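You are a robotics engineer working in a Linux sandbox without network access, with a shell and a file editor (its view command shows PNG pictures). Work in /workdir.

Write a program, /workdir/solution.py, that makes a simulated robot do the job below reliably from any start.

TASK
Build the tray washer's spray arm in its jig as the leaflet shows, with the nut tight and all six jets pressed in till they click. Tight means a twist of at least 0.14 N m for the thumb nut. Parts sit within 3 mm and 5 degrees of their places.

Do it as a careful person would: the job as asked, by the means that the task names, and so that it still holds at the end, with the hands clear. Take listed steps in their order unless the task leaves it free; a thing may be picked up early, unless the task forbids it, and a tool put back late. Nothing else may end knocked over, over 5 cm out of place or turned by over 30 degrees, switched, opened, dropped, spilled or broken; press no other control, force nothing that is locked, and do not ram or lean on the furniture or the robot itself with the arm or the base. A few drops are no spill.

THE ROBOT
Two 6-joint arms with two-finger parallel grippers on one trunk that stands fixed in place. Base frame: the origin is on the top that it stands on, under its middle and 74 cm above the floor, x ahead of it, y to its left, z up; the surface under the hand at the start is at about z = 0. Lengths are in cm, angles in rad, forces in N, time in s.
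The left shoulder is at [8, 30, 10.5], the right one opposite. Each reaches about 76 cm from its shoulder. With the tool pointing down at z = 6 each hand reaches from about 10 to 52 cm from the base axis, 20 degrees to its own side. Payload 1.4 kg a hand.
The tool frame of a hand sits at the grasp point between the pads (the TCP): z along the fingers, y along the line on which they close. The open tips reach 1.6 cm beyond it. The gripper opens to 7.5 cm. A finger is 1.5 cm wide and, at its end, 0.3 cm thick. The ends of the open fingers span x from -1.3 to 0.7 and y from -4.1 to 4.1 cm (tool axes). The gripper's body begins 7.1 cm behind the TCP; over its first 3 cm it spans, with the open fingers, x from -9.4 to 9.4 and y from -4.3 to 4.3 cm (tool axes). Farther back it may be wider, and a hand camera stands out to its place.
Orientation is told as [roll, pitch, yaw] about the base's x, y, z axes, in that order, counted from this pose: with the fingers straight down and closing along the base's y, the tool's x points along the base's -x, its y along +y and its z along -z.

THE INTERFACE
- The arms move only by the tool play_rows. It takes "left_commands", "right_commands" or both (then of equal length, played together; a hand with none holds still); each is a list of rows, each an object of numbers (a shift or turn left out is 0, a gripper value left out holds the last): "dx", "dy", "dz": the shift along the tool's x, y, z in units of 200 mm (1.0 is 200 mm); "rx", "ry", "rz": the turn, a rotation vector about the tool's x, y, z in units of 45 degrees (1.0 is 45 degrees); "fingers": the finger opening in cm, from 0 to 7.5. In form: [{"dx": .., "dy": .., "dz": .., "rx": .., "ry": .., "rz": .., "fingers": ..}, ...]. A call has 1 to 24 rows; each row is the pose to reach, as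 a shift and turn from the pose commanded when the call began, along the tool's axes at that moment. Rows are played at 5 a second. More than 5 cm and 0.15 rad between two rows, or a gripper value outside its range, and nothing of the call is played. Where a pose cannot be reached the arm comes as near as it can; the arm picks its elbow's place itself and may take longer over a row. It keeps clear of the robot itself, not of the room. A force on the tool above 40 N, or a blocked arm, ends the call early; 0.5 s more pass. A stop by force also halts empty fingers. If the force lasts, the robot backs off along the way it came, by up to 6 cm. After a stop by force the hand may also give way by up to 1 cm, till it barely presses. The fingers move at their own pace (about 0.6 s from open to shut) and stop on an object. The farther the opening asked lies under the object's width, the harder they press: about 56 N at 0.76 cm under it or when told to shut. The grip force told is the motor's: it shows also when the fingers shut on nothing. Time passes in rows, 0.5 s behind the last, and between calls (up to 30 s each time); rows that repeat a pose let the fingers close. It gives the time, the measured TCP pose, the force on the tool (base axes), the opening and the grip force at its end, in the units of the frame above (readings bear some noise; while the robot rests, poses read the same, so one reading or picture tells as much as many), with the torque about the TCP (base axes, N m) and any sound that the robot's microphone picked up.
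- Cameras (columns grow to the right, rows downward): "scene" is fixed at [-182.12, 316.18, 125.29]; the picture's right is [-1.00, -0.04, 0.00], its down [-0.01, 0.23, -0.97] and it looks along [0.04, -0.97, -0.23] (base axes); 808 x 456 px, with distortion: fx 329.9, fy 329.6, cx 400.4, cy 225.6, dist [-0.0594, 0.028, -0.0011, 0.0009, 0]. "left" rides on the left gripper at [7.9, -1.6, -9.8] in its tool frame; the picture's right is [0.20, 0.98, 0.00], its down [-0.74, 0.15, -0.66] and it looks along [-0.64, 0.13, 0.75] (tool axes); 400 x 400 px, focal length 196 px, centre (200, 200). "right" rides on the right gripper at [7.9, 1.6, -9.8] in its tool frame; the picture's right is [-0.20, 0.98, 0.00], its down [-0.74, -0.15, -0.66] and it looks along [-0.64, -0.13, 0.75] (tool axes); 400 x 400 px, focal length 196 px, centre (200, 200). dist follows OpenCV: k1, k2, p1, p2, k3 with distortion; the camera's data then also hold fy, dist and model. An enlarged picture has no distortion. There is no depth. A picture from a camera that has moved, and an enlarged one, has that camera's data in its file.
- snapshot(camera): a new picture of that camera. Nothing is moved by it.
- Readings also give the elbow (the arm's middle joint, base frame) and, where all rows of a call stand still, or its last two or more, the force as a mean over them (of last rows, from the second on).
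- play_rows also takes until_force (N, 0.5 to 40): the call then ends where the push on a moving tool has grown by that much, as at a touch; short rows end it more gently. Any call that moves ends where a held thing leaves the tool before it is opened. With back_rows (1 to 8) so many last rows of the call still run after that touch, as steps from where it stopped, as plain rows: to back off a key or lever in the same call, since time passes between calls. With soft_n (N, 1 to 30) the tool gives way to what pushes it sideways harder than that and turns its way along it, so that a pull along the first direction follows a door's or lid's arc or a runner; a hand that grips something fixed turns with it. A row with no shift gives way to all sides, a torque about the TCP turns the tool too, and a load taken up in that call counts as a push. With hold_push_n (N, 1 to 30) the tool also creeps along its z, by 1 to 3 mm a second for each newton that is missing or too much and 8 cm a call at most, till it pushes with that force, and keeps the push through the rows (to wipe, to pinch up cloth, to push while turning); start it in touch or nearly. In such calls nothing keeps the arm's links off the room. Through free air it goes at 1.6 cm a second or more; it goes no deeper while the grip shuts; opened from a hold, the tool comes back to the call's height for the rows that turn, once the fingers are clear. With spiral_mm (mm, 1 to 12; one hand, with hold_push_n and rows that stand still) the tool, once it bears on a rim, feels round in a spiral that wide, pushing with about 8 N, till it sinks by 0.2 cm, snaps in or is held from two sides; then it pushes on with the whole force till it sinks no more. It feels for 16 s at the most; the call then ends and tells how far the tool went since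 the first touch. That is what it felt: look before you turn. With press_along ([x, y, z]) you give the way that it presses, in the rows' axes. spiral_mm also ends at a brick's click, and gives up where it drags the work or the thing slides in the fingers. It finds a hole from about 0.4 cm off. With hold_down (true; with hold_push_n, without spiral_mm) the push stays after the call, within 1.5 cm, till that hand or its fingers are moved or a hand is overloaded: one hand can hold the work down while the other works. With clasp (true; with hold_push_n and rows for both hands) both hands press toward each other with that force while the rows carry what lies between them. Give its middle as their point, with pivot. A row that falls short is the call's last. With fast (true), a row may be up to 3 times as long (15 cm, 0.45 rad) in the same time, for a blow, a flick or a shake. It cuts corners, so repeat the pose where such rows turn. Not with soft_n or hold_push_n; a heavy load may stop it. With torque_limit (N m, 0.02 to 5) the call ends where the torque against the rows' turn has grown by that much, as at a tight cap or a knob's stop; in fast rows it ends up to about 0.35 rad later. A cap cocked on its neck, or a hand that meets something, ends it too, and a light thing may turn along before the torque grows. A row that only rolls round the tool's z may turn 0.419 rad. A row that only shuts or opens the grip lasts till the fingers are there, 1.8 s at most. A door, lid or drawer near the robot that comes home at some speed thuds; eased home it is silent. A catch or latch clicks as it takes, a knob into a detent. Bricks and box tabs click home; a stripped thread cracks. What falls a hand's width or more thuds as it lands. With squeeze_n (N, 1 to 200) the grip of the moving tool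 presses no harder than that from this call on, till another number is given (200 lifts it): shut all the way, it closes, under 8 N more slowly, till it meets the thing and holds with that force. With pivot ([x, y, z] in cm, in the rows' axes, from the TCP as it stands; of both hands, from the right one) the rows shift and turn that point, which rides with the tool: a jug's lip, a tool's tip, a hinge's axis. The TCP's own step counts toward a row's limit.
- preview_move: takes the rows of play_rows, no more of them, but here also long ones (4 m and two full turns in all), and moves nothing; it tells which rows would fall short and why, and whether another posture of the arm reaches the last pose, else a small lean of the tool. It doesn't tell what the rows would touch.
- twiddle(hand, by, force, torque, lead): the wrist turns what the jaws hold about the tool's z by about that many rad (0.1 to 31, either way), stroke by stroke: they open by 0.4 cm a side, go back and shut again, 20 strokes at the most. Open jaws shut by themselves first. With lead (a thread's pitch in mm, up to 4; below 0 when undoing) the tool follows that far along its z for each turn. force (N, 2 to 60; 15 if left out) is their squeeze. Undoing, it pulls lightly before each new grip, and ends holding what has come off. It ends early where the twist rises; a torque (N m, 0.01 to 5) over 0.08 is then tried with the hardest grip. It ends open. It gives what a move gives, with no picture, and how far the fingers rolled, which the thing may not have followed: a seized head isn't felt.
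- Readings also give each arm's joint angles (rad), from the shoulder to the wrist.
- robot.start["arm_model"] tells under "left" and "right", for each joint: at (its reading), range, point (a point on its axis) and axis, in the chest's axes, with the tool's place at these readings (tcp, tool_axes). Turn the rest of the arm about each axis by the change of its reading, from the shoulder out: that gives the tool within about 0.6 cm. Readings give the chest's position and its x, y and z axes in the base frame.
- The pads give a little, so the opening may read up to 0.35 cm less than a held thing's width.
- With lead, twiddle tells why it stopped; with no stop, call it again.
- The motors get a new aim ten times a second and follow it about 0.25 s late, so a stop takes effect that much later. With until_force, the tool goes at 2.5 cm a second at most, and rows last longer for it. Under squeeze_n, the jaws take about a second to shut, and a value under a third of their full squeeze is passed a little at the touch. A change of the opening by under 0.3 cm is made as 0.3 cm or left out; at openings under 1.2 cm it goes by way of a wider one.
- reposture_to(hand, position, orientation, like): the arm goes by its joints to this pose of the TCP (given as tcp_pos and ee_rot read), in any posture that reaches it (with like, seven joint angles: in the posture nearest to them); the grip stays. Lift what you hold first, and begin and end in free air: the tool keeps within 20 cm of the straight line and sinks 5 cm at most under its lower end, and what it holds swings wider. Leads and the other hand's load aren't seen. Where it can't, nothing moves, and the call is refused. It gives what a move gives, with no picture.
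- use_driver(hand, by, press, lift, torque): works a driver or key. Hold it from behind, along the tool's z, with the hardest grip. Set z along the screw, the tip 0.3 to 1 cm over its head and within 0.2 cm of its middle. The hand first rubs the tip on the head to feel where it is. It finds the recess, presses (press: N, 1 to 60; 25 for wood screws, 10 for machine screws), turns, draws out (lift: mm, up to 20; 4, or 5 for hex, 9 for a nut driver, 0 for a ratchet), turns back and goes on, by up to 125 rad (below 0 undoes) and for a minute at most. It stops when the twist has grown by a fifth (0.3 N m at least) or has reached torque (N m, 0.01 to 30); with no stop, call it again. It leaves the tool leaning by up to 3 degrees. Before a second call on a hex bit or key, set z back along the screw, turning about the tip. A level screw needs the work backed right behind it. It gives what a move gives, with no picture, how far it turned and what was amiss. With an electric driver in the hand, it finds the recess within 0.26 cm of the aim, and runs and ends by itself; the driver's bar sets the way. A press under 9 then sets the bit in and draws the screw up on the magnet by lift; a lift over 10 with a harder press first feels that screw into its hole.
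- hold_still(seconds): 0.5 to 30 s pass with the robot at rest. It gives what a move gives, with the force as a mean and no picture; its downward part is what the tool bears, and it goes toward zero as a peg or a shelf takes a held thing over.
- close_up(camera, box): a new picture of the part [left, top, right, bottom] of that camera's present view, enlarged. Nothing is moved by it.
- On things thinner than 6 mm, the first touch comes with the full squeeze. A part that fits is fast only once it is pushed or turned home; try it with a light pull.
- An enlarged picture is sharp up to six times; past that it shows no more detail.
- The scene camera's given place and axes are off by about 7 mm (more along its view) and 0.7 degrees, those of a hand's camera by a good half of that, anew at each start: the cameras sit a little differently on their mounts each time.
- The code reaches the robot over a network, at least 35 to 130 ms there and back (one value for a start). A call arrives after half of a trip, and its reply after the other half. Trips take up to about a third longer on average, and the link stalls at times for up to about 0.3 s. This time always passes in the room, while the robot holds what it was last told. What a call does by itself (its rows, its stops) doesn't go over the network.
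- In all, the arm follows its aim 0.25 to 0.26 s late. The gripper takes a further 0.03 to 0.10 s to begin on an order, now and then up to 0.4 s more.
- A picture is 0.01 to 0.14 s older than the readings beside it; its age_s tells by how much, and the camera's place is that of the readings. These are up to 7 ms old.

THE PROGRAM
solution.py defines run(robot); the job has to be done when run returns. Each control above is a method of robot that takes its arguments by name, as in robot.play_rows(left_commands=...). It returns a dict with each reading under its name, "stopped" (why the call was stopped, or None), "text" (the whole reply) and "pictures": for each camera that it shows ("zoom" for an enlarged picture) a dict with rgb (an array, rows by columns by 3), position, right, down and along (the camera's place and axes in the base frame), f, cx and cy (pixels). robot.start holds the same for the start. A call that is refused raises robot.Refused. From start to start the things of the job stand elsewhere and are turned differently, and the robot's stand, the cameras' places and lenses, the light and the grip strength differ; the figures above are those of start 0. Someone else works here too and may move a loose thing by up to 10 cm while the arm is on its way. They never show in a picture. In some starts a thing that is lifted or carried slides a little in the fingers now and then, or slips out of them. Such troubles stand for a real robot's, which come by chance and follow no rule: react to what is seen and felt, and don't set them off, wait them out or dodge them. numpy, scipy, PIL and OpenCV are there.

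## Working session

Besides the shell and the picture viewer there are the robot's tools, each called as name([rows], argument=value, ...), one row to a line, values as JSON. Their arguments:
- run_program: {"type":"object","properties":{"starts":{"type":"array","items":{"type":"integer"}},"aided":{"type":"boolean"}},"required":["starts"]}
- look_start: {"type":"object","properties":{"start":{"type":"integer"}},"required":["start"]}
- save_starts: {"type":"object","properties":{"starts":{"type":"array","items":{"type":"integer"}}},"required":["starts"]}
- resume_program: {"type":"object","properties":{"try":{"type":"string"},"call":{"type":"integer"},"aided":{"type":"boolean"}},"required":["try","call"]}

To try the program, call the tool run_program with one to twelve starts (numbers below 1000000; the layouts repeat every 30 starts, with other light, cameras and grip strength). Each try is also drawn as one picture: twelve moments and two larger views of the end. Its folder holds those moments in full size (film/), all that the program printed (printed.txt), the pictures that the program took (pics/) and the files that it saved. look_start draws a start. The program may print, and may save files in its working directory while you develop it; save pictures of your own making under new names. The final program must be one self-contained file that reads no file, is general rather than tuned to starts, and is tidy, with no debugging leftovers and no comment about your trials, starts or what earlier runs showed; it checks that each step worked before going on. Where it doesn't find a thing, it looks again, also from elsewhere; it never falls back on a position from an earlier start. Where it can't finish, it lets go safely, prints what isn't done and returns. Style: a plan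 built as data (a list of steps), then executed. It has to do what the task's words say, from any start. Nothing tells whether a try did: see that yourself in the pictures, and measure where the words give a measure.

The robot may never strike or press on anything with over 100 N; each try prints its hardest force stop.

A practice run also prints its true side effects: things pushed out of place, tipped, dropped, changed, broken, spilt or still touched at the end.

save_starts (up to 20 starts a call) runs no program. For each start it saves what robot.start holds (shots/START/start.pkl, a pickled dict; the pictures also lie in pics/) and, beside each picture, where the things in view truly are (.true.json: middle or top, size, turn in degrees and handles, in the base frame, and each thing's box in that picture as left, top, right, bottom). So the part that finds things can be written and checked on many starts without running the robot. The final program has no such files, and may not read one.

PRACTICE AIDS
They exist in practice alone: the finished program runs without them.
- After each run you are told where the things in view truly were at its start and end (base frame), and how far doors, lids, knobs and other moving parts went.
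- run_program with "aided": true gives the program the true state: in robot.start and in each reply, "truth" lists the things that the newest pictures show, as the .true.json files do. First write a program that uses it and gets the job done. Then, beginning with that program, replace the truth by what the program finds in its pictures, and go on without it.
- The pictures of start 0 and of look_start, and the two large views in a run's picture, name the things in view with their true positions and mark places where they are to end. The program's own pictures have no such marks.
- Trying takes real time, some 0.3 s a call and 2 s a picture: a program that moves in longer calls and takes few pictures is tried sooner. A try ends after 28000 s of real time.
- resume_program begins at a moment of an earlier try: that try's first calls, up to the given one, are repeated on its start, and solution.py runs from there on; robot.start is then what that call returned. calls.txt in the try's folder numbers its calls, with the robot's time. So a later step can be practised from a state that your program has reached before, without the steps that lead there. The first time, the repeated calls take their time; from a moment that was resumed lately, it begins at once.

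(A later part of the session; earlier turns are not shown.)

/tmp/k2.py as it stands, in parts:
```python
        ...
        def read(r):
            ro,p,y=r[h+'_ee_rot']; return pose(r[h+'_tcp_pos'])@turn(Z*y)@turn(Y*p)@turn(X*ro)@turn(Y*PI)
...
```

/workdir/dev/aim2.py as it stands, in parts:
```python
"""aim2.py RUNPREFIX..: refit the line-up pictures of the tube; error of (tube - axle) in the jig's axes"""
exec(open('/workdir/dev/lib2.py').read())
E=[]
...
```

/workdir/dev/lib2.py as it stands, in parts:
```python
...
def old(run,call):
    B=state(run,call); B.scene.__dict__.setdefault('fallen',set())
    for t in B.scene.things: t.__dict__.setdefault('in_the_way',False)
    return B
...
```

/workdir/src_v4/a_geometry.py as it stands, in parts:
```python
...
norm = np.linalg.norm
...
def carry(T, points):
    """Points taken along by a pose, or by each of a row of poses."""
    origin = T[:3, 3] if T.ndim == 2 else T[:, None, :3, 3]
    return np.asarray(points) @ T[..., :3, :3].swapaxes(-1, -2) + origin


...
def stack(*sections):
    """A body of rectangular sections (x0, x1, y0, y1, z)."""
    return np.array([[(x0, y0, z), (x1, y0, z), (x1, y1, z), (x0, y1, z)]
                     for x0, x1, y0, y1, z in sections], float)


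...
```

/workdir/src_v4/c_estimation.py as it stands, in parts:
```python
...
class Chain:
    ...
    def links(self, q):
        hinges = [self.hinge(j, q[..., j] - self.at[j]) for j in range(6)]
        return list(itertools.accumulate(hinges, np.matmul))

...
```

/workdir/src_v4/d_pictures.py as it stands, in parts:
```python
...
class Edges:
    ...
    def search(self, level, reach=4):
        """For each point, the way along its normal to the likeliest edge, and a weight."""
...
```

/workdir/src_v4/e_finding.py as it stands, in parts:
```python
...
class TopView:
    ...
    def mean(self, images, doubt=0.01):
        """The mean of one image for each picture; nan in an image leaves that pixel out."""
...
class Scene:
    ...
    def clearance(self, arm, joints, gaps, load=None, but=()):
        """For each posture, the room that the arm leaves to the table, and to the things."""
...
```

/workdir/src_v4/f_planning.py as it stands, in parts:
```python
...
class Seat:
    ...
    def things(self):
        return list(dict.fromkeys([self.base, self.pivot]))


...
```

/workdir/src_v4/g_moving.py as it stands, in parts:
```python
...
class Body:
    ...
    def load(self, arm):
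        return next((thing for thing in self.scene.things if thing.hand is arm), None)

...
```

```bash
cd /workdir && cat > /tmp/b2.py <<'EOF'
exec(open('/workdir/dev/lib2.py').read())
D=pickle.load(open('/workdir/runs/036_start0/prev.pkl','rb'))
B=old('035_start30',0); S=B.scene; A={a.name:a for a in S.arms}
for a in S.arms: a.stand.value=a.foot; a.offset.value*=0
rows=[]
for h,qs,t in D:
    m=re.search(r'short: row ([0-9, ]+)',t); short=[int(x) for x in m.group(1).replace(' ','').strip(',').split(',')] if m else []
    if 'REFUSED' in t: continue
    if 17 in short:
        if 'body' in t and 'no clear' in t: rows.append((h,qs[-1],1))
    elif all(s<14 for s in short): rows.append((h,qs[-1],0))
y=np.array([r[2] for r in rows]); print(len(y),y.sum())
def pts(h,q):
    arm=A[h]; links=arm.chain.links(q); T=links[-1]@arm.chain.tool; p,o,s=arm.body
    elbow,bend=arm.chain.point[2:4]
    balls=np.array([(l@np.r_[x,1])[:3] for l,x in [(links[3],arm.chain.wrist),(links[2],bend),(links[2],(elbow+bend)/2)]])
    P=np.vstack([carry(T,p+4*o),balls]); return P*[1,arm.side,1]
P=np.array([pts(h,q) for h,q,_ in rows]); pickle.dump((P,y,rows,A['left'].body),open('/tmp/P.pkl','wb'))
C=np.array([[S.clearance(A[h],q[None],4.0,but=[o for o in S.things if o is not t])[1][0] for t in ([S.things[0],S.things[1],S.things[2]] if h=='left' else [S.things[0],S.things[2],S.things[1]])] for h,q,_ in rows])
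for k,n in enumerate(('pole','own','other')):
    sel=C.argmin(1)==k
    print(n,[(lo,int((y[sel&(C[:,k]>=lo)&(C[:,k]<lo+1)]).sum()),int((sel&(C[:,k]>=lo)&(C[:,k]<lo+1)).sum())) for lo in range(-1,6)])
print(A['left'].chain.point,A['left'].chain.range)
EOF
python /tmp/b2.py
```

```text
1239 310
pole [(-1, 3, 19), (0, 5, 43), (1, 3, 45), (2, 0, 39), (3, 1, 35), (4, 0, 19), (5, 0, 168)]
own [(-1, 87, 91), (0, 118, 180), (1, 68, 209), (2, 13, 168), (3, 2, 126), (4, 0, 66), (5, 0, 0)]
other [(-1, 2, 2), (0, 4, 7), (1, 4, 11), (2, 0, 8), (3, 0, 3), (4, 0, 0), (5, 0, 0)]
[[ 6.01 30.    6.4 ]
 [ 8.01 29.99 10.49]
 [19.3  29.92 34.36]
 [44.45 29.76 36.34]
 [48.31 29.74 28.9 ]
 [44.32 29.75 25.42]] [[-2.58  3.02]
 [-1.54  2.06]
 [ 0.03  3.05]
 [-1.54  1.54]
 [ 0.03  3.11]
 [-2.06  2.06]]
```

```bash
cd /workdir && cat > /tmp/b3.py <<'EOF'
import pickle,numpy as np
from scipy.optimize import minimize
np.set_printoptions(precision=2,suppress=True,linewidth=200)
P,y,rows,(p,o,s)=pickle.load(open('/tmp/P.pkl','rb')); n=len(p)
grp=np.r_[np.where(abs(o[:,1])>0,0,1),2,2,2]; grp[n-18:n]=3; grp[n-30:n-18]=4
back=np.r_[1.35-p[:,2],0,0,0]
Q=np.concatenate([P[...,:2]-[6,30],P[...,2:]],-1); Q2=np.concatenate([(P[...,:2]-[6,-30])*[1,-1],P[...,2:]],-1)
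Q=np.where((np.linalg.norm(Q.mean(1),axis=1)<np.linalg.norm(Q2.mean(1),axis=1))[:,None,None],Q,Q2).astype(np.float32)
near=np.linalg.norm(P[...,:2],axis=-1).min(1)>8.5; Q,y=Q[near],y[near]; print(len(y),y.sum())
def dist(v,soft=False):
    hx,hy,h,R,H,cx,sf,sb,sp,sw,sl,sr=v
    box=np.linalg.norm(np.maximum(np.stack([abs(Q[...,0])-hx,abs(Q[...,1])-hy,Q[...,2]-h],-1),0),axis=-1)+np.minimum(np.maximum(np.maximum(abs(Q[...,0])-hx,abs(Q[...,1])-hy),Q[...,2]-h),0)
    r=np.hypot(Q[...,0]-cx,Q[...,1])-R; z=Q[...,2]-H
    cyl=np.hypot(np.maximum(r,0),np.maximum(z,0))+np.minimum(np.maximum(r,z),0)
    sp_=np.choose(grp,[sf+sb*back,sp+0*back,sw+0*back,sl+0*back,sr+0*back])
    d=np.minimum(box,cyl)-sp_
    return (d,box<cyl) if soft else d.min(1)
v0=np.array([3.8,10.2,2.1,4.6,15,0,1,.03,1.3,5,1.3,1.3])
def loss(v):
    d=dist(v); z=np.where(y==1,d,-d)/0.3
    return np.sum(np.log1p(np.logaddexp(0,z)))+0.05*np.sum(((v-v0)/[1,1,1,1,3,1,1,.1,1,1,1,1])**2)
r=minimize(loss,v0,method='Powell',options=dict(maxfev=1500)); v=r.x; d=dist(v); print('hx,hy,h,R,H,cx,sf,sb,sp,sw,sl,sr',v,r.fun)
print([(lo,int(y[(d>=lo)&(d<lo+.5)].sum()),int(((d>=lo)&(d<lo+.5)).sum())) for lo in np.arange(-2,3,.5)])
dd,isbox=dist(v,True); k=dd.argmin(1); i=np.arange(len(k)); sel=(y==1)&(d<0)
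import collections; print(collections.Counter(zip(grp[k][sel].tolist(),isbox[i,k][sel].tolist())))
EOF
timeout 550 python /tmp/b3.py
```

```text
1079 290
hx,hy,h,R,H,cx,sf,sb,sp,sw,sl,sr [ 2.08  9.01  4.79  4.34 15.55  0.5   1.92 -0.03 -0.26  5.    0.96  2.21] 106.9179519488172
[(np.float64(-2.0), 29, 29), (np.float64(-1.5), 75, 76), (np.float64(-1.0), 69, 79), (np.float64(-0.5), 44, 60), (np.float64(0.0), 24, 84), (np.float64(0.5), 10, 84), (np.float64(1.0), 0, 76), (np.float64(1.5), 1, 75), (np.float64(2.0), 0, 71), (np.float64(2.5), 0, 61)]
Counter({(0, True): 139, (0, False): 81, (3, False): 34, (4, False): 1})
```

```bash
cd /workdir && wc -l src/* && cat src/e_finding.py
```

```text
   191 src/a_geometry.py
   145 src/b_models.py
   262 src/c_estimation.py
   254 src/d_pictures.py
   431 src/e_finding.py
   388 src/f_planning.py
   175 src/g_moving.py
   324 src/h_handling.py
   199 src/i_job.py
  2369 total


# ------------------------------------------------------------------------------------------------
# Finding things in the pictures of a survey
# ------------------------------------------------------------------------------------------------

def calibrate_joints(belief, arms, pictures):
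    """Estimates the joints' offsets from points of the room that show in two pictures."""
    sift, features = cv2.SIFT_create(contrastThreshold=0.02), []
    for picture in pictures:
        grey = cv2.cvtColor(picture.rgb, cv2.COLOR_RGB2GRAY)
        points, marks = sift.detectAndCompute(grey, picture.room().astype(np.uint8))
        features.append((picture.rays(np.array([p.pt for p in points]).reshape(-1, 2)), marks))
    matches = []
    for (i, (a, marks_a)), (j, (b, marks_b)) in itertools.combinations(enumerate(features), 2):
        if min(len(a), len(b)) > 5 and norm((pictures[i].camera - pictures[j].camera)[:3, 3]) > 3:
            pairs = cv2.BFMatcher().knnMatch(marks_a, marks_b, 2)
            good = [m for m, second in pairs if m.distance < 0.72 * second.distance]
            if len(good) > 5:
                matches += [np.r_[i, j, a[m.queryIdx], b[m.trainIdx]] for m in good]
    matches = np.array(matches)

    def misses():
        cameras = np.array([picture.camera for picture in pictures])
        first, second = cameras[matches[:, 0].astype(int)], cameras[matches[:, 1].astype(int)]
        a = (first[:, :3, :3] @ matches[:, 2:5, None])[..., 0]
        b = (second[:, :3, :3] @ matches[:, 5:8, None])[..., 0]
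        base = unit(first[:, :3, 3] - second[:, :3, 3])
        lines = np.c_[(np.cross(base, a)[:, None] @ second[:, :3, :2])[:, 0],
                      (np.cross(base, b)[:, None] @ first[:, :3, :2])[:, 0]]
        return pictures[0].f * np.sum(np.cross(base, a) * b, axis=1) / norm(lines, axis=1)

    estimates = [estimate for arm in arms for estimate in (arm.stand, arm.offset, arm.mount)]
    belief.absorb(lambda: misses() / 8, estimates, widths=(4, 2, 1, 0.5, 0.25, 0.2, 0.2))
    for arm in arms:
        arm.offset.loosen(0.008)


CELL = 0.4
GRID = np.stack(np.meshgrid(np.arange(-12, 88, CELL), np.arange(-80, 80, CELL), 1.0, indexing="ij"),
                axis=-1)[:, :, 0].astype(np.float32)


class TopView:
    """Pictures laid over a grid on the table, each weighed by how well it shows a cell."""

    def __init__(self, pictures):
        self.pictures, self.pixels, self.weights = pictures, [], []
        for picture in pictures:
            points = carry(inv(picture.camera).astype(np.float32), GRID)
            pixels = picture.project(points).astype(np.float32)
            seen = picture.inside(pixels) & (points[..., 2] > 3)
            seen &= sample(picture.room().astype(np.uint8), pixels) > 0
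            self.pixels.append(pixels)
            self.weights.append(seen * (30 / norm(points, axis=-1)) ** 4)

    def mean(self, images, doubt=0.01):
        """The mean of one image for each picture; nan in an image leaves that pixel out."""
        total, weight = 0, doubt
        for image, pixels, weights in zip(images, self.pixels, self.weights):
            values = sample(image, pixels)
            total = total + weights * np.nan_to_num(values)
            weight = weight + weights * np.isfinite(values)
        return total / weight

    def within(self, corners, margin):
        """The cells that lie within the outline of some points."""
        cells = (corners[:, :2] - GRID[0, 0, :2]) / CELL
        mask = np.zeros(GRID.shape[:2], np.uint8)
        cv2.fillConvexPoly(mask, cv2.convexHull(np.round(cells[:, ::-1]).astype(np.int32, order="C")), 1)
        return cv2.distanceTransform(1 - mask, cv2.DIST_L2, 3) * CELL <= margin

    def matches(self, image, boxes, yaws, count):
        """The best (x, y, yaw) for a pattern of boxes (x0, x1, y0, y1, weight)."""
        xs, ys = np.meshgrid(*[np.arange(-62, 63) * CELL] * 2, indexing="ij")
        found = []
        for yaw in yaws:
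            u, v = xs * np.cos(yaw) + ys * np.sin(yaw), ys * np.cos(yaw) - xs * np.sin(yaw)
            masks = [((u >= x0) & (u <= x1) & (v >= y0) & (v <= y1), weight)
                     for x0, x1, y0, y1, weight in boxes]
            pattern = sum(weight * mask / mask.sum() for mask, weight in masks)
            scores = cv2.filter2D(image, -1, pattern.astype(np.float32))
            for _ in range(2):
                cell = np.unravel_index(scores.argmax(), scores.shape)
                found.append((scores[cell], *GRID[cell][:2], yaw))
                cv2.circle(scores, (int(cell[1]), int(cell[0])), 20, -1, -1)
        best = []
        for _, x, y, yaw in sorted(found, reverse=True):
            if all(np.hypot(x - a, y - b) > 4 or abs(np.sin(yaw - c)) > 0.3 for a, b, c in best):
                best.append((x, y, yaw))
        return best[:count]


def framed(length, width):
    """The pattern of a rectangle with free table round it."""
    a, b = length / 2, width / 2
    return [(-a, a, -b, b, 1), (-a, a, b + 0.6, b + 2, -0.35), (-a, a, -b - 2, -b - 0.6, -0.35),
            (a + 0.6, a + 2, -b, b, -0.15), (-a - 2, -a - 0.6, -b, b, -0.15)]


PATTERNS = {"jig": framed(30, 8), "tube": framed(36, 2.6), "holder": framed(15.2, 10),
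            "leaflet": [(-9, -4, -21, 21, 1), (-12, -10, -21, 21, -0.5),
                        (-11, -7, 22, 24, -0.25), (-11, -7, -24, -22, -0.25)]}


BERTH = {"leaflet": 0.5, "pole": 0.3}       # extra room to keep from things

# Spreads along and about x, y and z: of a first sighting, and of what may happen to a thing unseen.
ROUGHLY = np.array([0.7, 0.7, 0.4, 0.06, 0.06, 0.3])
NUDGED = np.array([0.4, 0.4, 0.1, 0.02, 0.02, 0.1])
SLID = np.array([0.3, 0.03, 0.3, 0.01, 0.2, 0.02])
SEATED = np.array([0.05, 0.05, 0.02, 0.002, 0.002, 0.003])


class Scene:
    """All that is known of the arms and the things."""

    def __init__(self, start):
        self.belief = Belief()
        self.arms = [Arm(self.belief, start, name) for name in ("left", "right")]
        self.things = [Thing(self.belief, "pole", np.eye(4), 1e-3)]
        self.things += [Thing(self.belief, "foot", shift(*arm.foot[:2, 3]), 1e-3)
                        for arm in self.arms]
        self.table, self.fallen = None, set()       # fallen: the kinds of parts that were let fall
        for arm in self.arms:
            tones = Picture(arm, start["pictures"][arm.name]).table_tones()
            arm.cast[1:] = np.clip(tones[1:] - (-0.29, 0.03), -0.08, 0.08)
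            arm.view = Picture(arm, start["pictures"][arm.name])
            self.measure_fingers(arm.view)

    def every(self, *kinds):
        return [thing for thing in self.things if thing.kind in kinds]

    def one(self, kind):
        return next(iter(self.every(kind)), None)

    def floor(self, spot):
        """The height of the top that a thing at this spot lies on."""
        tops = [(self.one("jig"), 0.6, PLATE), (self.one("holder"), 1.2, 2.4)]
        return max([top for thing, height, top in tops if thing and thing.shape.distance(
            carry(inv(thing.pose), [[spot[0], spot[1], height]]))[0] < 0], default=0.0)

    def fitted(self, *kinds):
        return [thing for kind in kinds for thing in self.every(kind) if thing.seat]

    def settle(self):
        """Takes the fitted parts to lie anywhere within the play of their seats."""
        for thing in self.fitted("axle", "ring", "tube", "nut", *JETS):
            self.belief.recast(thing, lambda: thing.seat.pose(thing.angle), thing.seat.things)
            thing.stir(SEATED * (1 if thing.kind in ("axle", "tube") else 0.6))

    def blockers(self, picture, shape, T, but=()):
        """The shapes, with their poses in the camera's frame, that may hide one at this pose."""
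        back, middle, found = inv(picture.camera), carry(T, shape.middle), picture.gripper()
        for other in self.things:
            place = back @ other.pose
            centre = carry(place, other.shape.middle)
            nearest = middle * np.clip(centre @ middle / (middle @ middle), 0, 1)
            if other not in but and norm(centre - nearest) < other.shape.radius + shape.radius:
                found.append((other.shape, place))
        return found

    def relation(self, picture, thing):
        """The pose of a thing in the camera's frame as a function, and what it depends on."""
        arm = picture.arm
        if thing.hand is arm:
            return lambda: inv(arm.mount.value) @ thing.value, [arm.mount, thing]
        return lambda: inv(picture.camera) @ thing.pose, arm.estimates + [thing]

    def fit(self, picture, thing):
        picture.arm.wander(picture.joints)
        relation, estimates = self.relation(picture, thing)
        T = relation()
        doubt = 2 * self.belief.doubt(relation, estimates) + np.diag(np.repeat([0.04, 0.004], 3) ** 2)
        return (Fit.best if picture.enlarged else Fit)(
            picture, thing.shape, COLOURS.get(thing.kind), T, doubt,
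            self.blockers(picture, thing.shape, T, [thing]))

    def accept(self, picture, thing, fit):
        relation, estimates = self.relation(picture, thing)
        residuals = fit.residuals()
        self.belief.absorb(lambda: residuals(relation()), estimates)

    def measure(self, picture, thing, least=0.5, slack=None):
        """Improves the estimates by a picture of a thing; tells whether it was there.  If it is not
        quite where it should be, slack() allows for what may have moved, for a second try."""
        def credit(fit):
            return fit.quality - 0.005 * max(fit.strain - 10, 0)

        fit = self.fit(picture, thing)
        strained = credit(fit) <= least or fit.strain > 14
        if slack and (strained or fit.quality < 0.92 and picture.enlarged):
            kept = self.belief.covariance.copy()
            slack()
            second = self.fit(picture, thing)
            if (credit(second) > max(least, credit(fit) + (-0.02 if strained else 0.07))
                    and second.evidence > 0.93 * fit.evidence):
                fit = second
            else:
                self.belief.covariance = kept
        if credit(fit) > least:
            self.accept(picture, thing, fit)
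        return credit(fit) > least

    def measure_fingers(self, picture):
        mount = picture.arm.mount
        fit = Fit(picture, gripper_shape(picture.gap), None, inv(mount.value),
                  self.belief.doubt(lambda: inv(mount.value), [mount]), [])
        if fit.quality > 0.5:
            residuals = fit.residuals()
            self.belief.absorb(lambda: residuals(inv(mount.value)), [mount])
        return fit.quality > 0.5

    def best_views(self, pictures, shape, place):
        """The pictures that show a good part of a thing, the best first."""
        ranked = []
        for picture in pictures:
            T = inv(picture.camera) @ place
            points = carry(T, shape.points[::1 + len(shape.points) // 80])
            seen = picture.inside(picture.project(points)) & (points[:, 2] > 3)
            for other, where in self.blockers(picture, shape, T):
                if other is not shape:
                    seen &= ~other.hides(carry(inv(where), points), inv(where)[:3, 3], 0)
            if seen.mean() > 0.3:
                ranked.append((seen.mean() ** 2 * picture.f / norm(points.mean(0)), picture))
        return [picture for _, picture in sorted(ranked, key=lambda entry: -entry[0])]

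    def find_large(self, pictures):
        """Finds those of the large things that are not known yet."""
        top = TopView(pictures)
        taken = top.mean([2 * p.shows("grey") - 1 for p in pictures]).astype(np.float32) / 2
        if self.table is None:
            bare = (cv2.blur(taken, (9, 9)) < -0.35).astype(np.uint8)
            _, labels, sizes, _ = cv2.connectedComponentsWithStats(bare)
            large = (sizes[labels, cv2.CC_STAT_AREA] > 2500) & (bare > 0)
            self.table = top.within(GRID[large], 2.5)
        for kind, pattern in PATTERNS.items():
            if self.one(kind):
                continue
            for thing in self.things:
                taken[top.within(thing.corners, 0.5)] = -0.1
            yaws = np.arange(0, 2 * PI if kind == "leaflet" else PI, PI / 45)
            thing, tried = Thing(self.belief, kind, np.eye(4), 1.0), []
            spread = (1.2, 1.2, 0.01 if kind in ("jig", "tube") else 0.3, 0.002, 0.002, 0.04)
            for x, y, yaw in top.matches(taken, pattern, yaws, 3):
                thing.put(spot_at(x, y, yaw), spread)
                views = self.best_views(pictures, thing.shape, thing.pose)
                fits = [self.fit(picture, thing).quality for picture in views[:4]]
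                tried.append((sum(fits) / max(len(fits), 2), thing.pose, views))
            quality, place, views = max(tried, key=lambda entry: entry[0])
            say("#", kind, np.array([t[0] for t in tried]))
            if quality > 0.35:
                thing.put(place, spread)
                self.things.append(thing)
                got = [self.measure(picture, thing, 0.4) for picture in views[:12]]
                say("#  ", np.array(got) * 1)

    def unexplained(self, picture, colour, but=()):
        """How far pixels are of a colour; nan where the gripper or a known thing is in view."""
        back = inv(picture.camera)
        known = [(thing.shape, back @ thing.pose) for thing in self.things if thing not in but
                 and (thing.kind != "jig" or colour in ("white", "black"))]
        return np.where(picture.room() & ~picture.cover(known, 2), picture.shows(colour), np.nan)

    def recognise(self, pictures, kinds, spot, reach, but=()):
        """The (quality, kind, pose) of the small thing that shows within reach of a spot."""
        colour, guesses, floor = COLOURS[kinds[0]], [], self.floor(spot)
        views = []
        for picture in pictures:
            share = picture.shows(colour)
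            open_share = self.unexplained(picture, colour, but)
            views.append((picture, np.where(np.isnan(open_share), 0.3 * share - 0.3, 2 * share - 1)
                          .astype(np.float32), inv(picture.camera)))
        for kind in kinds:
            for number, rest in enumerate(RESTS[kind]):
                upright = abs(rest[2, 2]) > 0.99 and kind != "stopper"
                for yaw in np.arange(24 if not upright else 1 if kind in ROUND else 6) * PI / 12:
                    place = spot_at(spot[0], spot[1], yaw, floor) @ rest
                    score, middle, spots = 0.0, carry(place, SHAPES[kind].middle), []
                    for picture, signs, back in views:
                        seen = carry(back, middle)
                        scale = picture.f / norm(seen)
                        area, step = picture.best_overlap(signs, SHAPES[kind], back @ place,
                                                          reach * scale)
                        score += area / scale ** 2
                        spots.append(picture.ground(picture.project(seen) + step, middle[2]))
                    guesses.append((score, kind, number, yaw, (spots[0] - middle)[:2] + spot[:2]))
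        guesses.sort(key=lambda guess: -guess[0])
        tried, (picture, _, back) = [], views[0]
        for score, kind, number, yaw, (x, y) in guesses:
            share = max(score, 0) / max(guesses[0][0], 1e-6)
            alike = [t[4] for t in tried if t[1] == kind and t[3] == number]
            if (share > 0.5 or not tried) and len(alike) < 3 and all(np.cos(yaw - np.array(alike)) < 0.8):
                place = spot_at(x, y, yaw, self.floor((x, y))) @ RESTS[kind][number]
                root = np.kron(np.eye(2), place[:3, :3].T) * (0.3, 0.3, 0.4, 0.06, 0.06, 0.15)
                fit = Fit(picture, SHAPES[kind], colour, back @ place, root @ root.T,
                          self.blockers(picture, SHAPES[kind], back @ place, but))
                odds = 1.0 if number == 0 else 0.97 if kind in self.fallen else 0.75
                tried.append((fit.quality * share * odds, kind, place, number, yaw))
        say("#   ", ["%s%d %.2f %d" % (t[1], t[3], t[0], np.degrees(t[4]))
                     for t in sorted(tried, key=lambda t: -t[0])[:4]])
        return max(tried, key=lambda entry: entry[0])[:3]

    def identify(self, picture, thing):
        """Finds anew of which kind a small thing is, and how it lies, from a close picture."""
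        kinds = [kind for kind in COLOURS if COLOURS[kind] == COLOURS[thing.kind]]
        _, thing.kind, place = self.recognise([picture], kinds, thing.middle, 2.0, [thing])
        thing.shape, tried = SHAPES[thing.kind], []
        ray = (picture.camera - place)[:3, 3]
        for raised, height, tilt, odds in ((0, 0.02, 0.005, 1), (0.4, 0.4, 0.2, 0.9),
                                           (1.4, 0.5, 0.2, 0.88)):
            spread = (0.4, 0.4, height, tilt, tilt, 0.15)
            thing.put(pose(raised * ray / ray[2]) @ place, spread)
            fit = self.fit(picture, thing)
            tried.append((odds * fit.quality, fit, thing.value, spread))
        quality, fit, place, spread = max(tried, key=lambda entry: entry[0])
        thing.put(place, spread)
        thing.stir((1, 1, 0, 0, 0, 0.5))
        if quality > 0.5:
            self.accept(picture, thing, fit)
        return quality > 0.5

    def find_small(self, pictures, colours):
        """Adds the small things of these colours that show and are not known yet."""
        top = TopView(pictures)
        allowed = self.table.copy()
        for thing in self.every("pole", "foot", "leaflet"):
            allowed &= ~top.within(thing.corners, 0.5)
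        for colour in colours:
            left, kinds = allowed.copy(), [k for k in COLOURS if COLOURS[k] == colour]
            for _ in range(12):
                missing = [k for k in kinds if len(self.every(k)) < COUNTS[k]]
                if not missing:
                    break
                votes = top.mean([self.unexplained(p, colour) for p in pictures]).astype(np.float32)
                if colour in ("white", "black"):
                    votes = cv2.blur(votes, (6, 6)) - 1.5 * cv2.blur(votes, (21, 21))
                else:
                    votes = cv2.blur(votes, (3, 3))
                cell = np.unravel_index((votes * left).argmax(), votes.shape)
                spot = GRID[cell].astype(float)
                if votes[cell] * left[cell] < 0.15:
                    break
                left &= norm(GRID - spot, axis=-1) > 1.2
                views = self.best_views(pictures, SHAPES["nut"], shift(*spot[:2], self.floor(spot)))
                if views:
                    quality, kind, place = self.recognise(views[:3], kinds, spot, 2.0)
                    say("#", colour, spot, round(votes[cell], 2), kind, round(quality, 2))
                    if quality > 0.35:
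                        self.things.append(Thing(self.belief, kind, place, ROUGHLY))

    def missing(self):
        """The colours of which a part is not known."""
        return list(dict.fromkeys(COLOURS[k] for k in COUNTS if len(self.every(k)) < COUNTS[k]))

    def loose(self):
        return [t for t in self.every("tube", *COUNTS) if t.seat is None and t.hand is None]

    def neighbour(self, thing, within):
        """The loose part that lies nearest to a thing, if any lies within a distance."""
        points = carry(thing.pose, thing.shape.points[::3])
        gaps = {other: other.shape.distance(carry(inv(other.pose), points)).min()
                for other in self.loose() if other is not thing}
        return min((other for other in gaps if gaps[other] < within), key=gaps.get, default=None)

    def blame_neighbour(self, thing, within):
        other = self.neighbour(thing, within)
        if other:
            other.in_the_way = True

    def is_gone(self, picture, thing):
        """Whether the picture shows a thing's place well, but not its colour there."""
        T = inv(picture.camera) @ thing.pose
        middle = carry(T, thing.shape.middle)
        if middle[2] < 5 or norm(middle) > 35 or not picture.inside(picture.project(middle), 15):
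            return False
        whole = picture.cover([(thing.shape, T)])
        nearer = [(shape, place) for shape, place in self.blockers(picture, thing.shape, T, [thing])
                  if shape.hides(carry(inv(place) @ T, thing.shape.points[::10]),
                                 inv(place)[:3, 3], 0).mean() > 0.2]
        free = whole & picture.room() & ~picture.cover(nearer)
        colour = COLOURS.get(thing.kind, "grey")
        for other in {"red", "blue", "yellow"} - {colour}:
            free &= picture.shows(other) < 0.5
        return free.sum() > 0.6 * whole.sum() and picture.shows(colour)[free].mean() < 0.25

    def review(self, pictures, but=None):
        """Brings what is known up to date with some pictures of the camera's whole view."""
        for picture in pictures:
            astray = functools.partial(picture.arm.offset.loosen, 0.012)
            for thing in self.every(*PATTERNS):
                if thing.hand is None and self.best_views([picture], thing.shape, thing.pose):
                    self.measure(picture, thing, 0.55, astray if thing.kind == "jig" else None)
            for thing in self.loose():
                if thing is not but and self.is_gone(picture, thing):
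                    say("# gone", thing.kind, thing.middle)
                    self.things.remove(thing)
        if not all(map(self.one, PATTERNS)):
            self.find_large(pictures)
        if self.missing():
            self.find_small(pictures, self.missing())

    def room(self, points, spare, but):
        """For each row of points, the least room that they leave to the things, less their spare."""
        room = np.full(len(points), 5.0)
        for thing in self.things:
            if thing.hand is None and thing not in but:
                corners, grown = thing.corners, 3 + spare[:, None]
                near = ((points > corners.min(0) - grown) & (points < corners.max(0) + grown)).all(-1)
                which, point = np.nonzero(near)
                if len(which):
                    distance = thing.shape.distance(carry(inv(thing.pose), points[which, point]))
                    np.minimum.at(room, which, distance - spare[point] - BERTH.get(thing.kind, 0))
        return room

    def clearance(self, arm, joints, gaps, load=None, but=()):
        """For each posture, the room that the arm leaves to the table, and to the things."""
        links = arm.chain.links(joints + arm.offset.value + arm.drift.value)
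        stand = arm.stand.value @ inv(arm.foot)
        tools = stand @ links[-1] @ arm.chain.tool
        points, opening, spare = arm.body
        points = points + np.broadcast_to(gaps, len(joints))[:, None, None] * opening
        if load is not None:
            extra = carry(load.value, load.shape.points[::1 + len(load.shape.points) // 150])
            points = np.concatenate([points, np.broadcast_to(extra, (len(joints),) + extra.shape)], 1)
            spare = np.r_[spare, np.zeros(len(extra))]
        elbow, bend = arm.chain.point[2:4]
        balls = [(links[3], arm.chain.wrist), (links[2], bend), (links[2], (elbow + bend) / 2)]
        balls = np.stack([(stand @ link @ np.r_[point, 1])[:, :3] for link, point in balls], 1)
        points, spare = np.concatenate([carry(tools, points), balls], 1), np.r_[spare, 5, 5, 5]
        return (points[..., 2] - spare).min(1), self.room(points, spare, but)
```

```bash
cd /workdir && cat src/h_handling.py
```

```text
# ------------------------------------------------------------------------------------------------
# Handling the parts
# ------------------------------------------------------------------------------------------------

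FULL_GRIP = 200                     # lifts the limit on the squeeze
EMPTY = 0.5                         # an opening at which the fingers hold nothing
PROBE = 23                          # the push that tells a hole from its rim
PUSHES = (33, 36, 38)               # the hardest push of each try at a firm fit
HOPS = np.vstack([np.zeros(3), circle(0.22, corners=6), circle(0.42, corners=9)])
FLEX = 0.04                         # how far the readings run ahead of the pads, per newton
TWIST = 0.33                        # the nut's 0.14 N m, the wrist's friction, and a reserve


class Hands(Body):
    """What the robot can do with a single part."""

    def look(self, arm, thing, least=0.5):
        """Measures a thing in an enlarged picture; tells whether it is where it was expected."""
        picture = self.snap(arm) if thing.kind == "tube" else self.zoom(arm, thing.corners)
        return self.scene.measure(picture, thing, least,
                                  lambda: thing.stir(SLID if thing.hand else NUDGED))

    def inspect(self, thing):
        """Takes a close look at how a loose thing lies."""
        scene = self.scene
        arm, tool = self.planner.viewpoint(thing)
        if arm is None:
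            scene.things.remove(thing)
            raise Trouble(f"no hand can look at the {thing.kind}")
        self.travel(arm, tool, 6.0)
        scene.review([self.snap(arm)], but=thing)
        if not (self.look(arm, thing) if thing.kind == "tube"
                else scene.identify(self.zoom(arm, thing.corners, 1.8), thing)):
            scene.things.remove(thing)
            scene.blame_neighbour(thing, 1.5)
            raise Trouble(f"the {thing.kind} is not where it seemed to be")
        thing.inspected = True

    def pick(self, arm, thing, grasp):
        """Takes a thing from where it lies and lifts it."""
        def over(height):
            return shift(z=height) @ thing.pose @ grasp.tool

        thing.inspected = False
        thing.tried.append((arm, grasp.tool))
        self.travel(arm, over(LIFT), self.planner.opening(arm, thing, grasp))
        arm.way_out = arm.joints
        if not self.look(arm, thing):
            raise Trouble(f"the {thing.kind} does not lie as expected")
        self.glide(arm, over(LIFT), 0.3)
        for height, within in ((1.6, 0.15), (0, 0.08)):
            if self.glide(arm, over(height), within, rounds=4, until_force=20):
                raise Trouble("the fingers have met something")
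            self.look(arm, thing)
        self.glide(arm, over(0), 0.1, rounds=2)
        say("# at grasp", six(inv(over(0)) @ arm.pose))
        self.grip(arm, thing, grasp)
        taken = arm.pose
        self.withdraw(arm, LIFT * Z)
        if arm.gap < EMPTY or grasp.square and not self.has_hold(arm, thing):
            self.set_down(arm, thing, taken, taken @ inv(grasp.tool))
            raise Trouble(f"the {thing.kind} has slipped in the fingers")

    def grip(self, arm, thing, grasp):
        """Shuts the fingers, which centres the thing between them."""
        self.set_fingers(arm, 0)
        if arm.gap < EMPTY:
            raise Trouble(f"the fingers have missed the {thing.kind}")
        width = arm.gap + 0.12
        thing.pass_to(arm)
        say("# grip", thing.kind, arm.gap, grasp.width, six(thing.value @ grasp.tool))
        thing.grasp = grasp._replace(width=width, square=grasp.square and abs(width - grasp.width) < 0.35)
        if thing.grasp.square:
            thing.stir((0.04, 0.6, 0.04, 0.08, 0.03, 0.4))
            self.scene.belief.absorb(
                lambda: six(thing.value @ grasp.tool)[1::2] / (0.03, 0.015, 0.015), [thing])

    def has_hold(self, arm, thing):
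        """Finds out how a thing sits in the fingers; tells whether it is still square in them."""
        thing.stir(0.06 * SLID)
        if not (thing.grasp.square and abs(arm.gap + 0.12 - thing.grasp.width) < 0.35
                and self.look(arm, thing)):
            thing.grasp = thing.grasp._replace(square=False)
            self.scene.fallen.add(thing.kind)
        return thing.grasp.square

    def withdraw(self, arm, way):
        self.glide(arm, pose(way) @ arm.pose, 0.5, rounds=2)
        arm.way_out = None

    def let_go(self, arm, thing):
        """Opens the fingers a little."""
        self.ease(arm)
        thing.pass_to(None)
        self.set_fingers(arm, max(thing.grasp.width, arm.gap) + 0.8)

    def touch(self, arm, tool, direction, end, steered):
        """Moves in short steps along a line of poses, tool(way left), till the way left is down to
        an end or the tool bears on something.  Beyond steered it lets itself be led aside.  Gives
        the way left."""
        def left():
            return (tool(0) - arm.pose)[:3, 3] @ direction

        friction, lag = 1.0, 0.0
        while left() > end + 0.03 and lag < 1.7:
            before = left()
            step = min(before - end + 0.08, 0.3 if before > steered - 0.6 else 0.6)
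            target = tool(before - step)
            if before < steered:
                target[:3, 3] = arm.pose[:3, 3] + step * direction
            stopped = self.step_to(arm, target)
            moved, push = before - left(), -arm.force @ direction
            lag = max(lag + step - moved, 0)
            say("#  touch left %.2f lag %.2f" % (left(), lag), six(inv(tool(left())) @ arm.pose),
                arm.force)
            if stopped or (moved < step / 2 and push > friction + 4):
                break
            if moved > step / 2:
                friction = np.clip(push, 1, 4)
        return left()

    def push(self, arm, tool, direction, hardest):
        """Pushes on along a line of poses, harder and harder, till the part snaps in or has slid
        to its end.  Gives the way left."""
        def left():
            return (tool(0) - arm.pose)[:3, 3] @ direction

        force, sliding = max(-arm.force @ direction, 5), np.inf
        while force < hardest + 1 and "snap" not in self.heard:
            before = left()
            if before < -0.4 - FLEX * force or (before < 0 and force > sliding + 7):
                break
            posture = arm.joints_for(tool(before - 0.15))
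            stopped = self.bear(arm, posture + arm.chain.lead(posture, force * direction))
            say("#  push %.0f left %.2f" % (force, left()), six(inv(tool(left())) @ arm.pose),
                arm.force, self.heard)
            if stopped:
                break
            if before - left() > 0.25:
                sliding = force
            else:
                force += 2
        self.ease(arm)
        say("# eased %.2f" % left(), arm.force)
        return -np.inf if "snap" in self.heard else left()

    def lay_down(self, arm, thing, spot):
        """Carries a held thing to a spot on the table and lays it down."""
        tool = spot @ thing.grasp.laid
        self.travel(arm, shift(z=LIFT) @ tool)
        self.set_down(arm, thing, tool, tool @ inv(thing.grasp.tool))
        thing.inspected = off_rest(thing.kind, thing.pose) < 0.1 and self.look(arm, thing, 0.7)
        thing.in_the_way, thing.tried = False, []

    def set_down(self, arm, thing, tool, place):
        """Lowers the tool toward a pose till the held thing bears, lets go and rises again."""
        def over(height):
            return shift(z=height) @ tool

        arm.way_out = arm.joints
        if arm.gap < EMPTY:
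            raise Trouble(f"the {thing.kind} has slipped out of the fingers")
        if thing.grasp.square:
            sag = -carry(tool @ thing.value, thing.shape.corners)[:, 2].min()
            self.glide(arm, over(0.7 + max(sag, 0)), 0.2, rounds=2)
        self.touch(arm, over, -Z, -0.4, 0.3)
        self.let_go(arm, thing)
        thing.put(place, (0.4, 0.4, 0.03, 0.01, 0.01, 0.1))
        self.withdraw(arm, LIFT * Z)

    def sight(self, arm, thing, seat, reach=2.2):
        """Measures a part and its seat in one picture; tells whether both were there."""
        reach = max(reach, 0.7 * thing.shape.radius)
        spots = [seat.pose(0, before)[:3, 3] + seat.base.pose[:3, :3] @ side
                 for before in (0, seat.mouth) for side in (reach * X, -reach * X, 2.2 * Y, -2.2 * Y)]
        picture = self.zoom(arm, np.vstack(spots + [thing.pose[:3, 3]]), 0.3)
        others = self.scene.every("jig") + seat.things + self.scene.fitted("nut", *JETS)
        others = [other for other in dict.fromkeys(others) if other is not thing]
        found = [self.scene.measure(picture, other) for other in others]
        slack = functools.partial(thing.stir, SLID) if thing.hand else None
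        return self.scene.measure(picture, thing, slack=slack) and any(found)

    def line_up(self, arm, thing, seat, tool):
        """Brings a held part in line with its seat, just short of it."""
        for before in (0.9, 0.6, 0.4, 0.3, 0.3, 0.3):
            thing.stir(0.06 * SLID)
            wide = before > 0.5 or seat.mouth < seat.clear
            if not self.sight(arm, thing, seat, 6.2 if wide else 2.2) and before < 0.5:
                raise Trouble(f"the {thing.kind} and its seat do not show")
            miss = norm(np.cross((tool(0) - arm.pose)[:3, 3], seat.direction))
            say("# miss", miss)
            if before < 0.35 and miss < 0.07:
                break
            self.glide(arm, tool(seat.clear + before), 0.05, rounds=2)
        mark("aimed")

    def enter(self, arm, thing, seat, tool):
        """Starts a part into its seat; where it meets the rim, it tries a little to each side.
        Gives the line of poses that has led in, and the way left."""
        def line(before):
            return pose(aside) @ tool(before)

        direction, entered = seat.direction, min(seat.stop + 0.25, seat.mouth - 0.3)
        self.heard, left = "", seat.clear
        for aside in carry(swing(Z, direction), HOPS if thing.setbacks else HOPS[:7]):
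            if aside.any():
                say("# hop", aside)
                self.glide(arm, line(left + 0.45), 0.05, rounds=3)
            left = self.touch(arm, line, direction, seat.stop - 0.4, seat.mouth - 0.1)
            if seat.firm:
                hardest = PUSHES[0] if left < entered or thing.setbacks else PROBE
                pushed = self.push(arm, line, direction, hardest)
                if pushed < left - 0.25:
                    return line, pushed
                if pushed < seat.mouth - 0.75:
                    raise Trouble(f"the {thing.kind} is wedged in its seat")
            elif left < entered:
                return line, left
            self.ease(arm)
        raise Trouble(f"the {thing.kind} does not go in")

    def hangs_back(self, arm, thing, seat):
        """Whether a picture shows that a part has given way in the fingers instead of going in."""
        thing.stir(SLID)
        return self.sight(arm, thing, seat) and seat.way_left(thing) > seat.mouth - 0.15

    def insert(self, arm, thing, seat, angle):
        """Brings a held part home into its seat, lets it go and checks how it sits."""
        def tool(before):
            return seat.pose(angle, before) @ inv(thing.value)

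        self.travel(arm, tool(seat.clear + 1.3))
        arm.way_out, thing.angle = arm.joints, angle
        if not self.has_hold(arm, thing):
            raise Trouble(f"the {thing.kind} has slipped in the fingers")
        self.scene.settle()
        self.scene.review([self.snap(arm)])
        self.line_up(arm, thing, seat, tool)
        line, left = self.enter(arm, thing, seat, tool)
        for hardest in PUSHES:
            if (seat.firm and (left > 0 or thing.kind in JETS)
                    and self.push(arm, line, seat.direction, hardest) > seat.mouth - 1.2
                    and self.hangs_back(arm, thing, seat)):
                raise Trouble(f"the {thing.kind} is stuck before its seat")
            self.let_go(arm, thing)
            self.withdraw(arm, 2.5 * Z)
            left = self.check_seat(arm, thing, seat, 0 if seat.firm else seat.stop)
            home = "snap" in self.heard if thing.kind in JETS else left < seat.limit
            if home or not seat.firm or left > seat.mouth or hardest == PUSHES[-1]:
                break
            arm.way_out = arm.joints
            self.glide(arm, thing.pose @ thing.grasp.tool, 0.1, until_force=20)
            self.grip(arm, thing, thing.grasp)
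        if not home and not (seat.firm and left < seat.mouth - 0.25):
            thing.stir(ROUGHLY)
            self.scene.fallen.add(thing.kind)
            raise Trouble(f"the {thing.kind} does not sit as it should")
        if not home:
            print(f"A {thing.kind} is in its hole, but it may not be all the way home.")
        thing.seat = seat

    def check_seat(self, arm, thing, seat, guess):
        """Measures how far before its end a part is in its seat; inf if it does not show there."""
        self.scene.settle()
        thing.shape = FITTED.get(thing.kind, thing.shape)
        for retry in (False, True):
            if retry:
                self.glide(arm, shift(z=1.5) @ arm.pose, 0.5, rounds=1)
            self.scene.belief.recast(thing, lambda: seat.pose(thing.angle, guess), seat.things)
            thing.loosen(np.r_[np.where(seat.way, 0.2 + retry, 0.05), 0.01, 0.01,
                               0.03 / thing.shape.radius])
            if self.sight(arm, thing, seat):
                say("# seated", six(inv(seat.pose(thing.angle)) @ thing.pose))
                return seat.way_left(thing)
        return np.inf

    def screw(self, nut):
        """Turns the nut down its thread, stroke by stroke, till it is tight."""
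        seat, hold = nut.seat, grasps("nut")[0].tool
        arm, turns = self.planner.stroke(nut, hold)
        left = seat.way_left(nut)
        if len(turns) < 6:
            raise Trouble("no hand can turn the nut")

        def tool(angle, above=0.0):
            return seat.pose(angle, max(left, 0) + above) @ hold

        def sweep(angles, **options):
            return self.play(arm, arm.joints_for(np.array([tool(a) for a in angles])), **options)

        self.travel(arm, tool(turns[0], 2.5), 4.4)
        arm.way_out = arm.joints
        for _ in range(int(70 / (turns[0] - turns[-1]))):
            left = self.check_seat(arm, nut, seat, left)
            if left > 1.2:
                raise Trouble("the nut is not on its thread")
            self.glide(arm, tool(turns[0]), 0.1, rounds=3)
            self.set_fingers(arm, 0, squeeze_n=36)
            if left > 0.35:
                self.step_to(arm, shift(z=-0.45) @ arm.pose)
            stopped = sweep(turns[1:], torque_limit=0.2)
            angle = turns[np.argmin([norm(tool(a) - arm.pose) for a in turns])]
            say("# stroke", left, stopped, angle - turns[0], arm.torque, arm.force)
            tight = bool(stopped) and self.twist(arm, seat, angle - turns[-1])
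            self.set_fingers(arm, 4.4, squeeze_n=FULL_GRIP)
            if tight:
                self.withdraw(arm, 2.5 * Z)
                return min(left, self.check_seat(arm, nut, seat, 0)) < 0.3
            sweep(turns[turns >= angle][::-1])
            self.glide(arm, tool(turns[0]), 0.15, rounds=2)
        raise Trouble("the nut does not get tight")

    def twist(self, arm, seat, most):
        """Turns the nut on in small steps; tells whether it takes the twist for tight."""
        self.set_fingers(arm, 0, squeeze_n=FULL_GRIP)
        axis = seat.pose(0)
        for _ in range(min(int(most / 0.04) + 3, 16)):
            say("#  twist", arm.torque)
            if arm.torque[2] > TWIST:
                return True
            self.step_to(arm, axis @ turn(-Z * 0.04) @ inv(axis) @ arm.pose)
        return False
```

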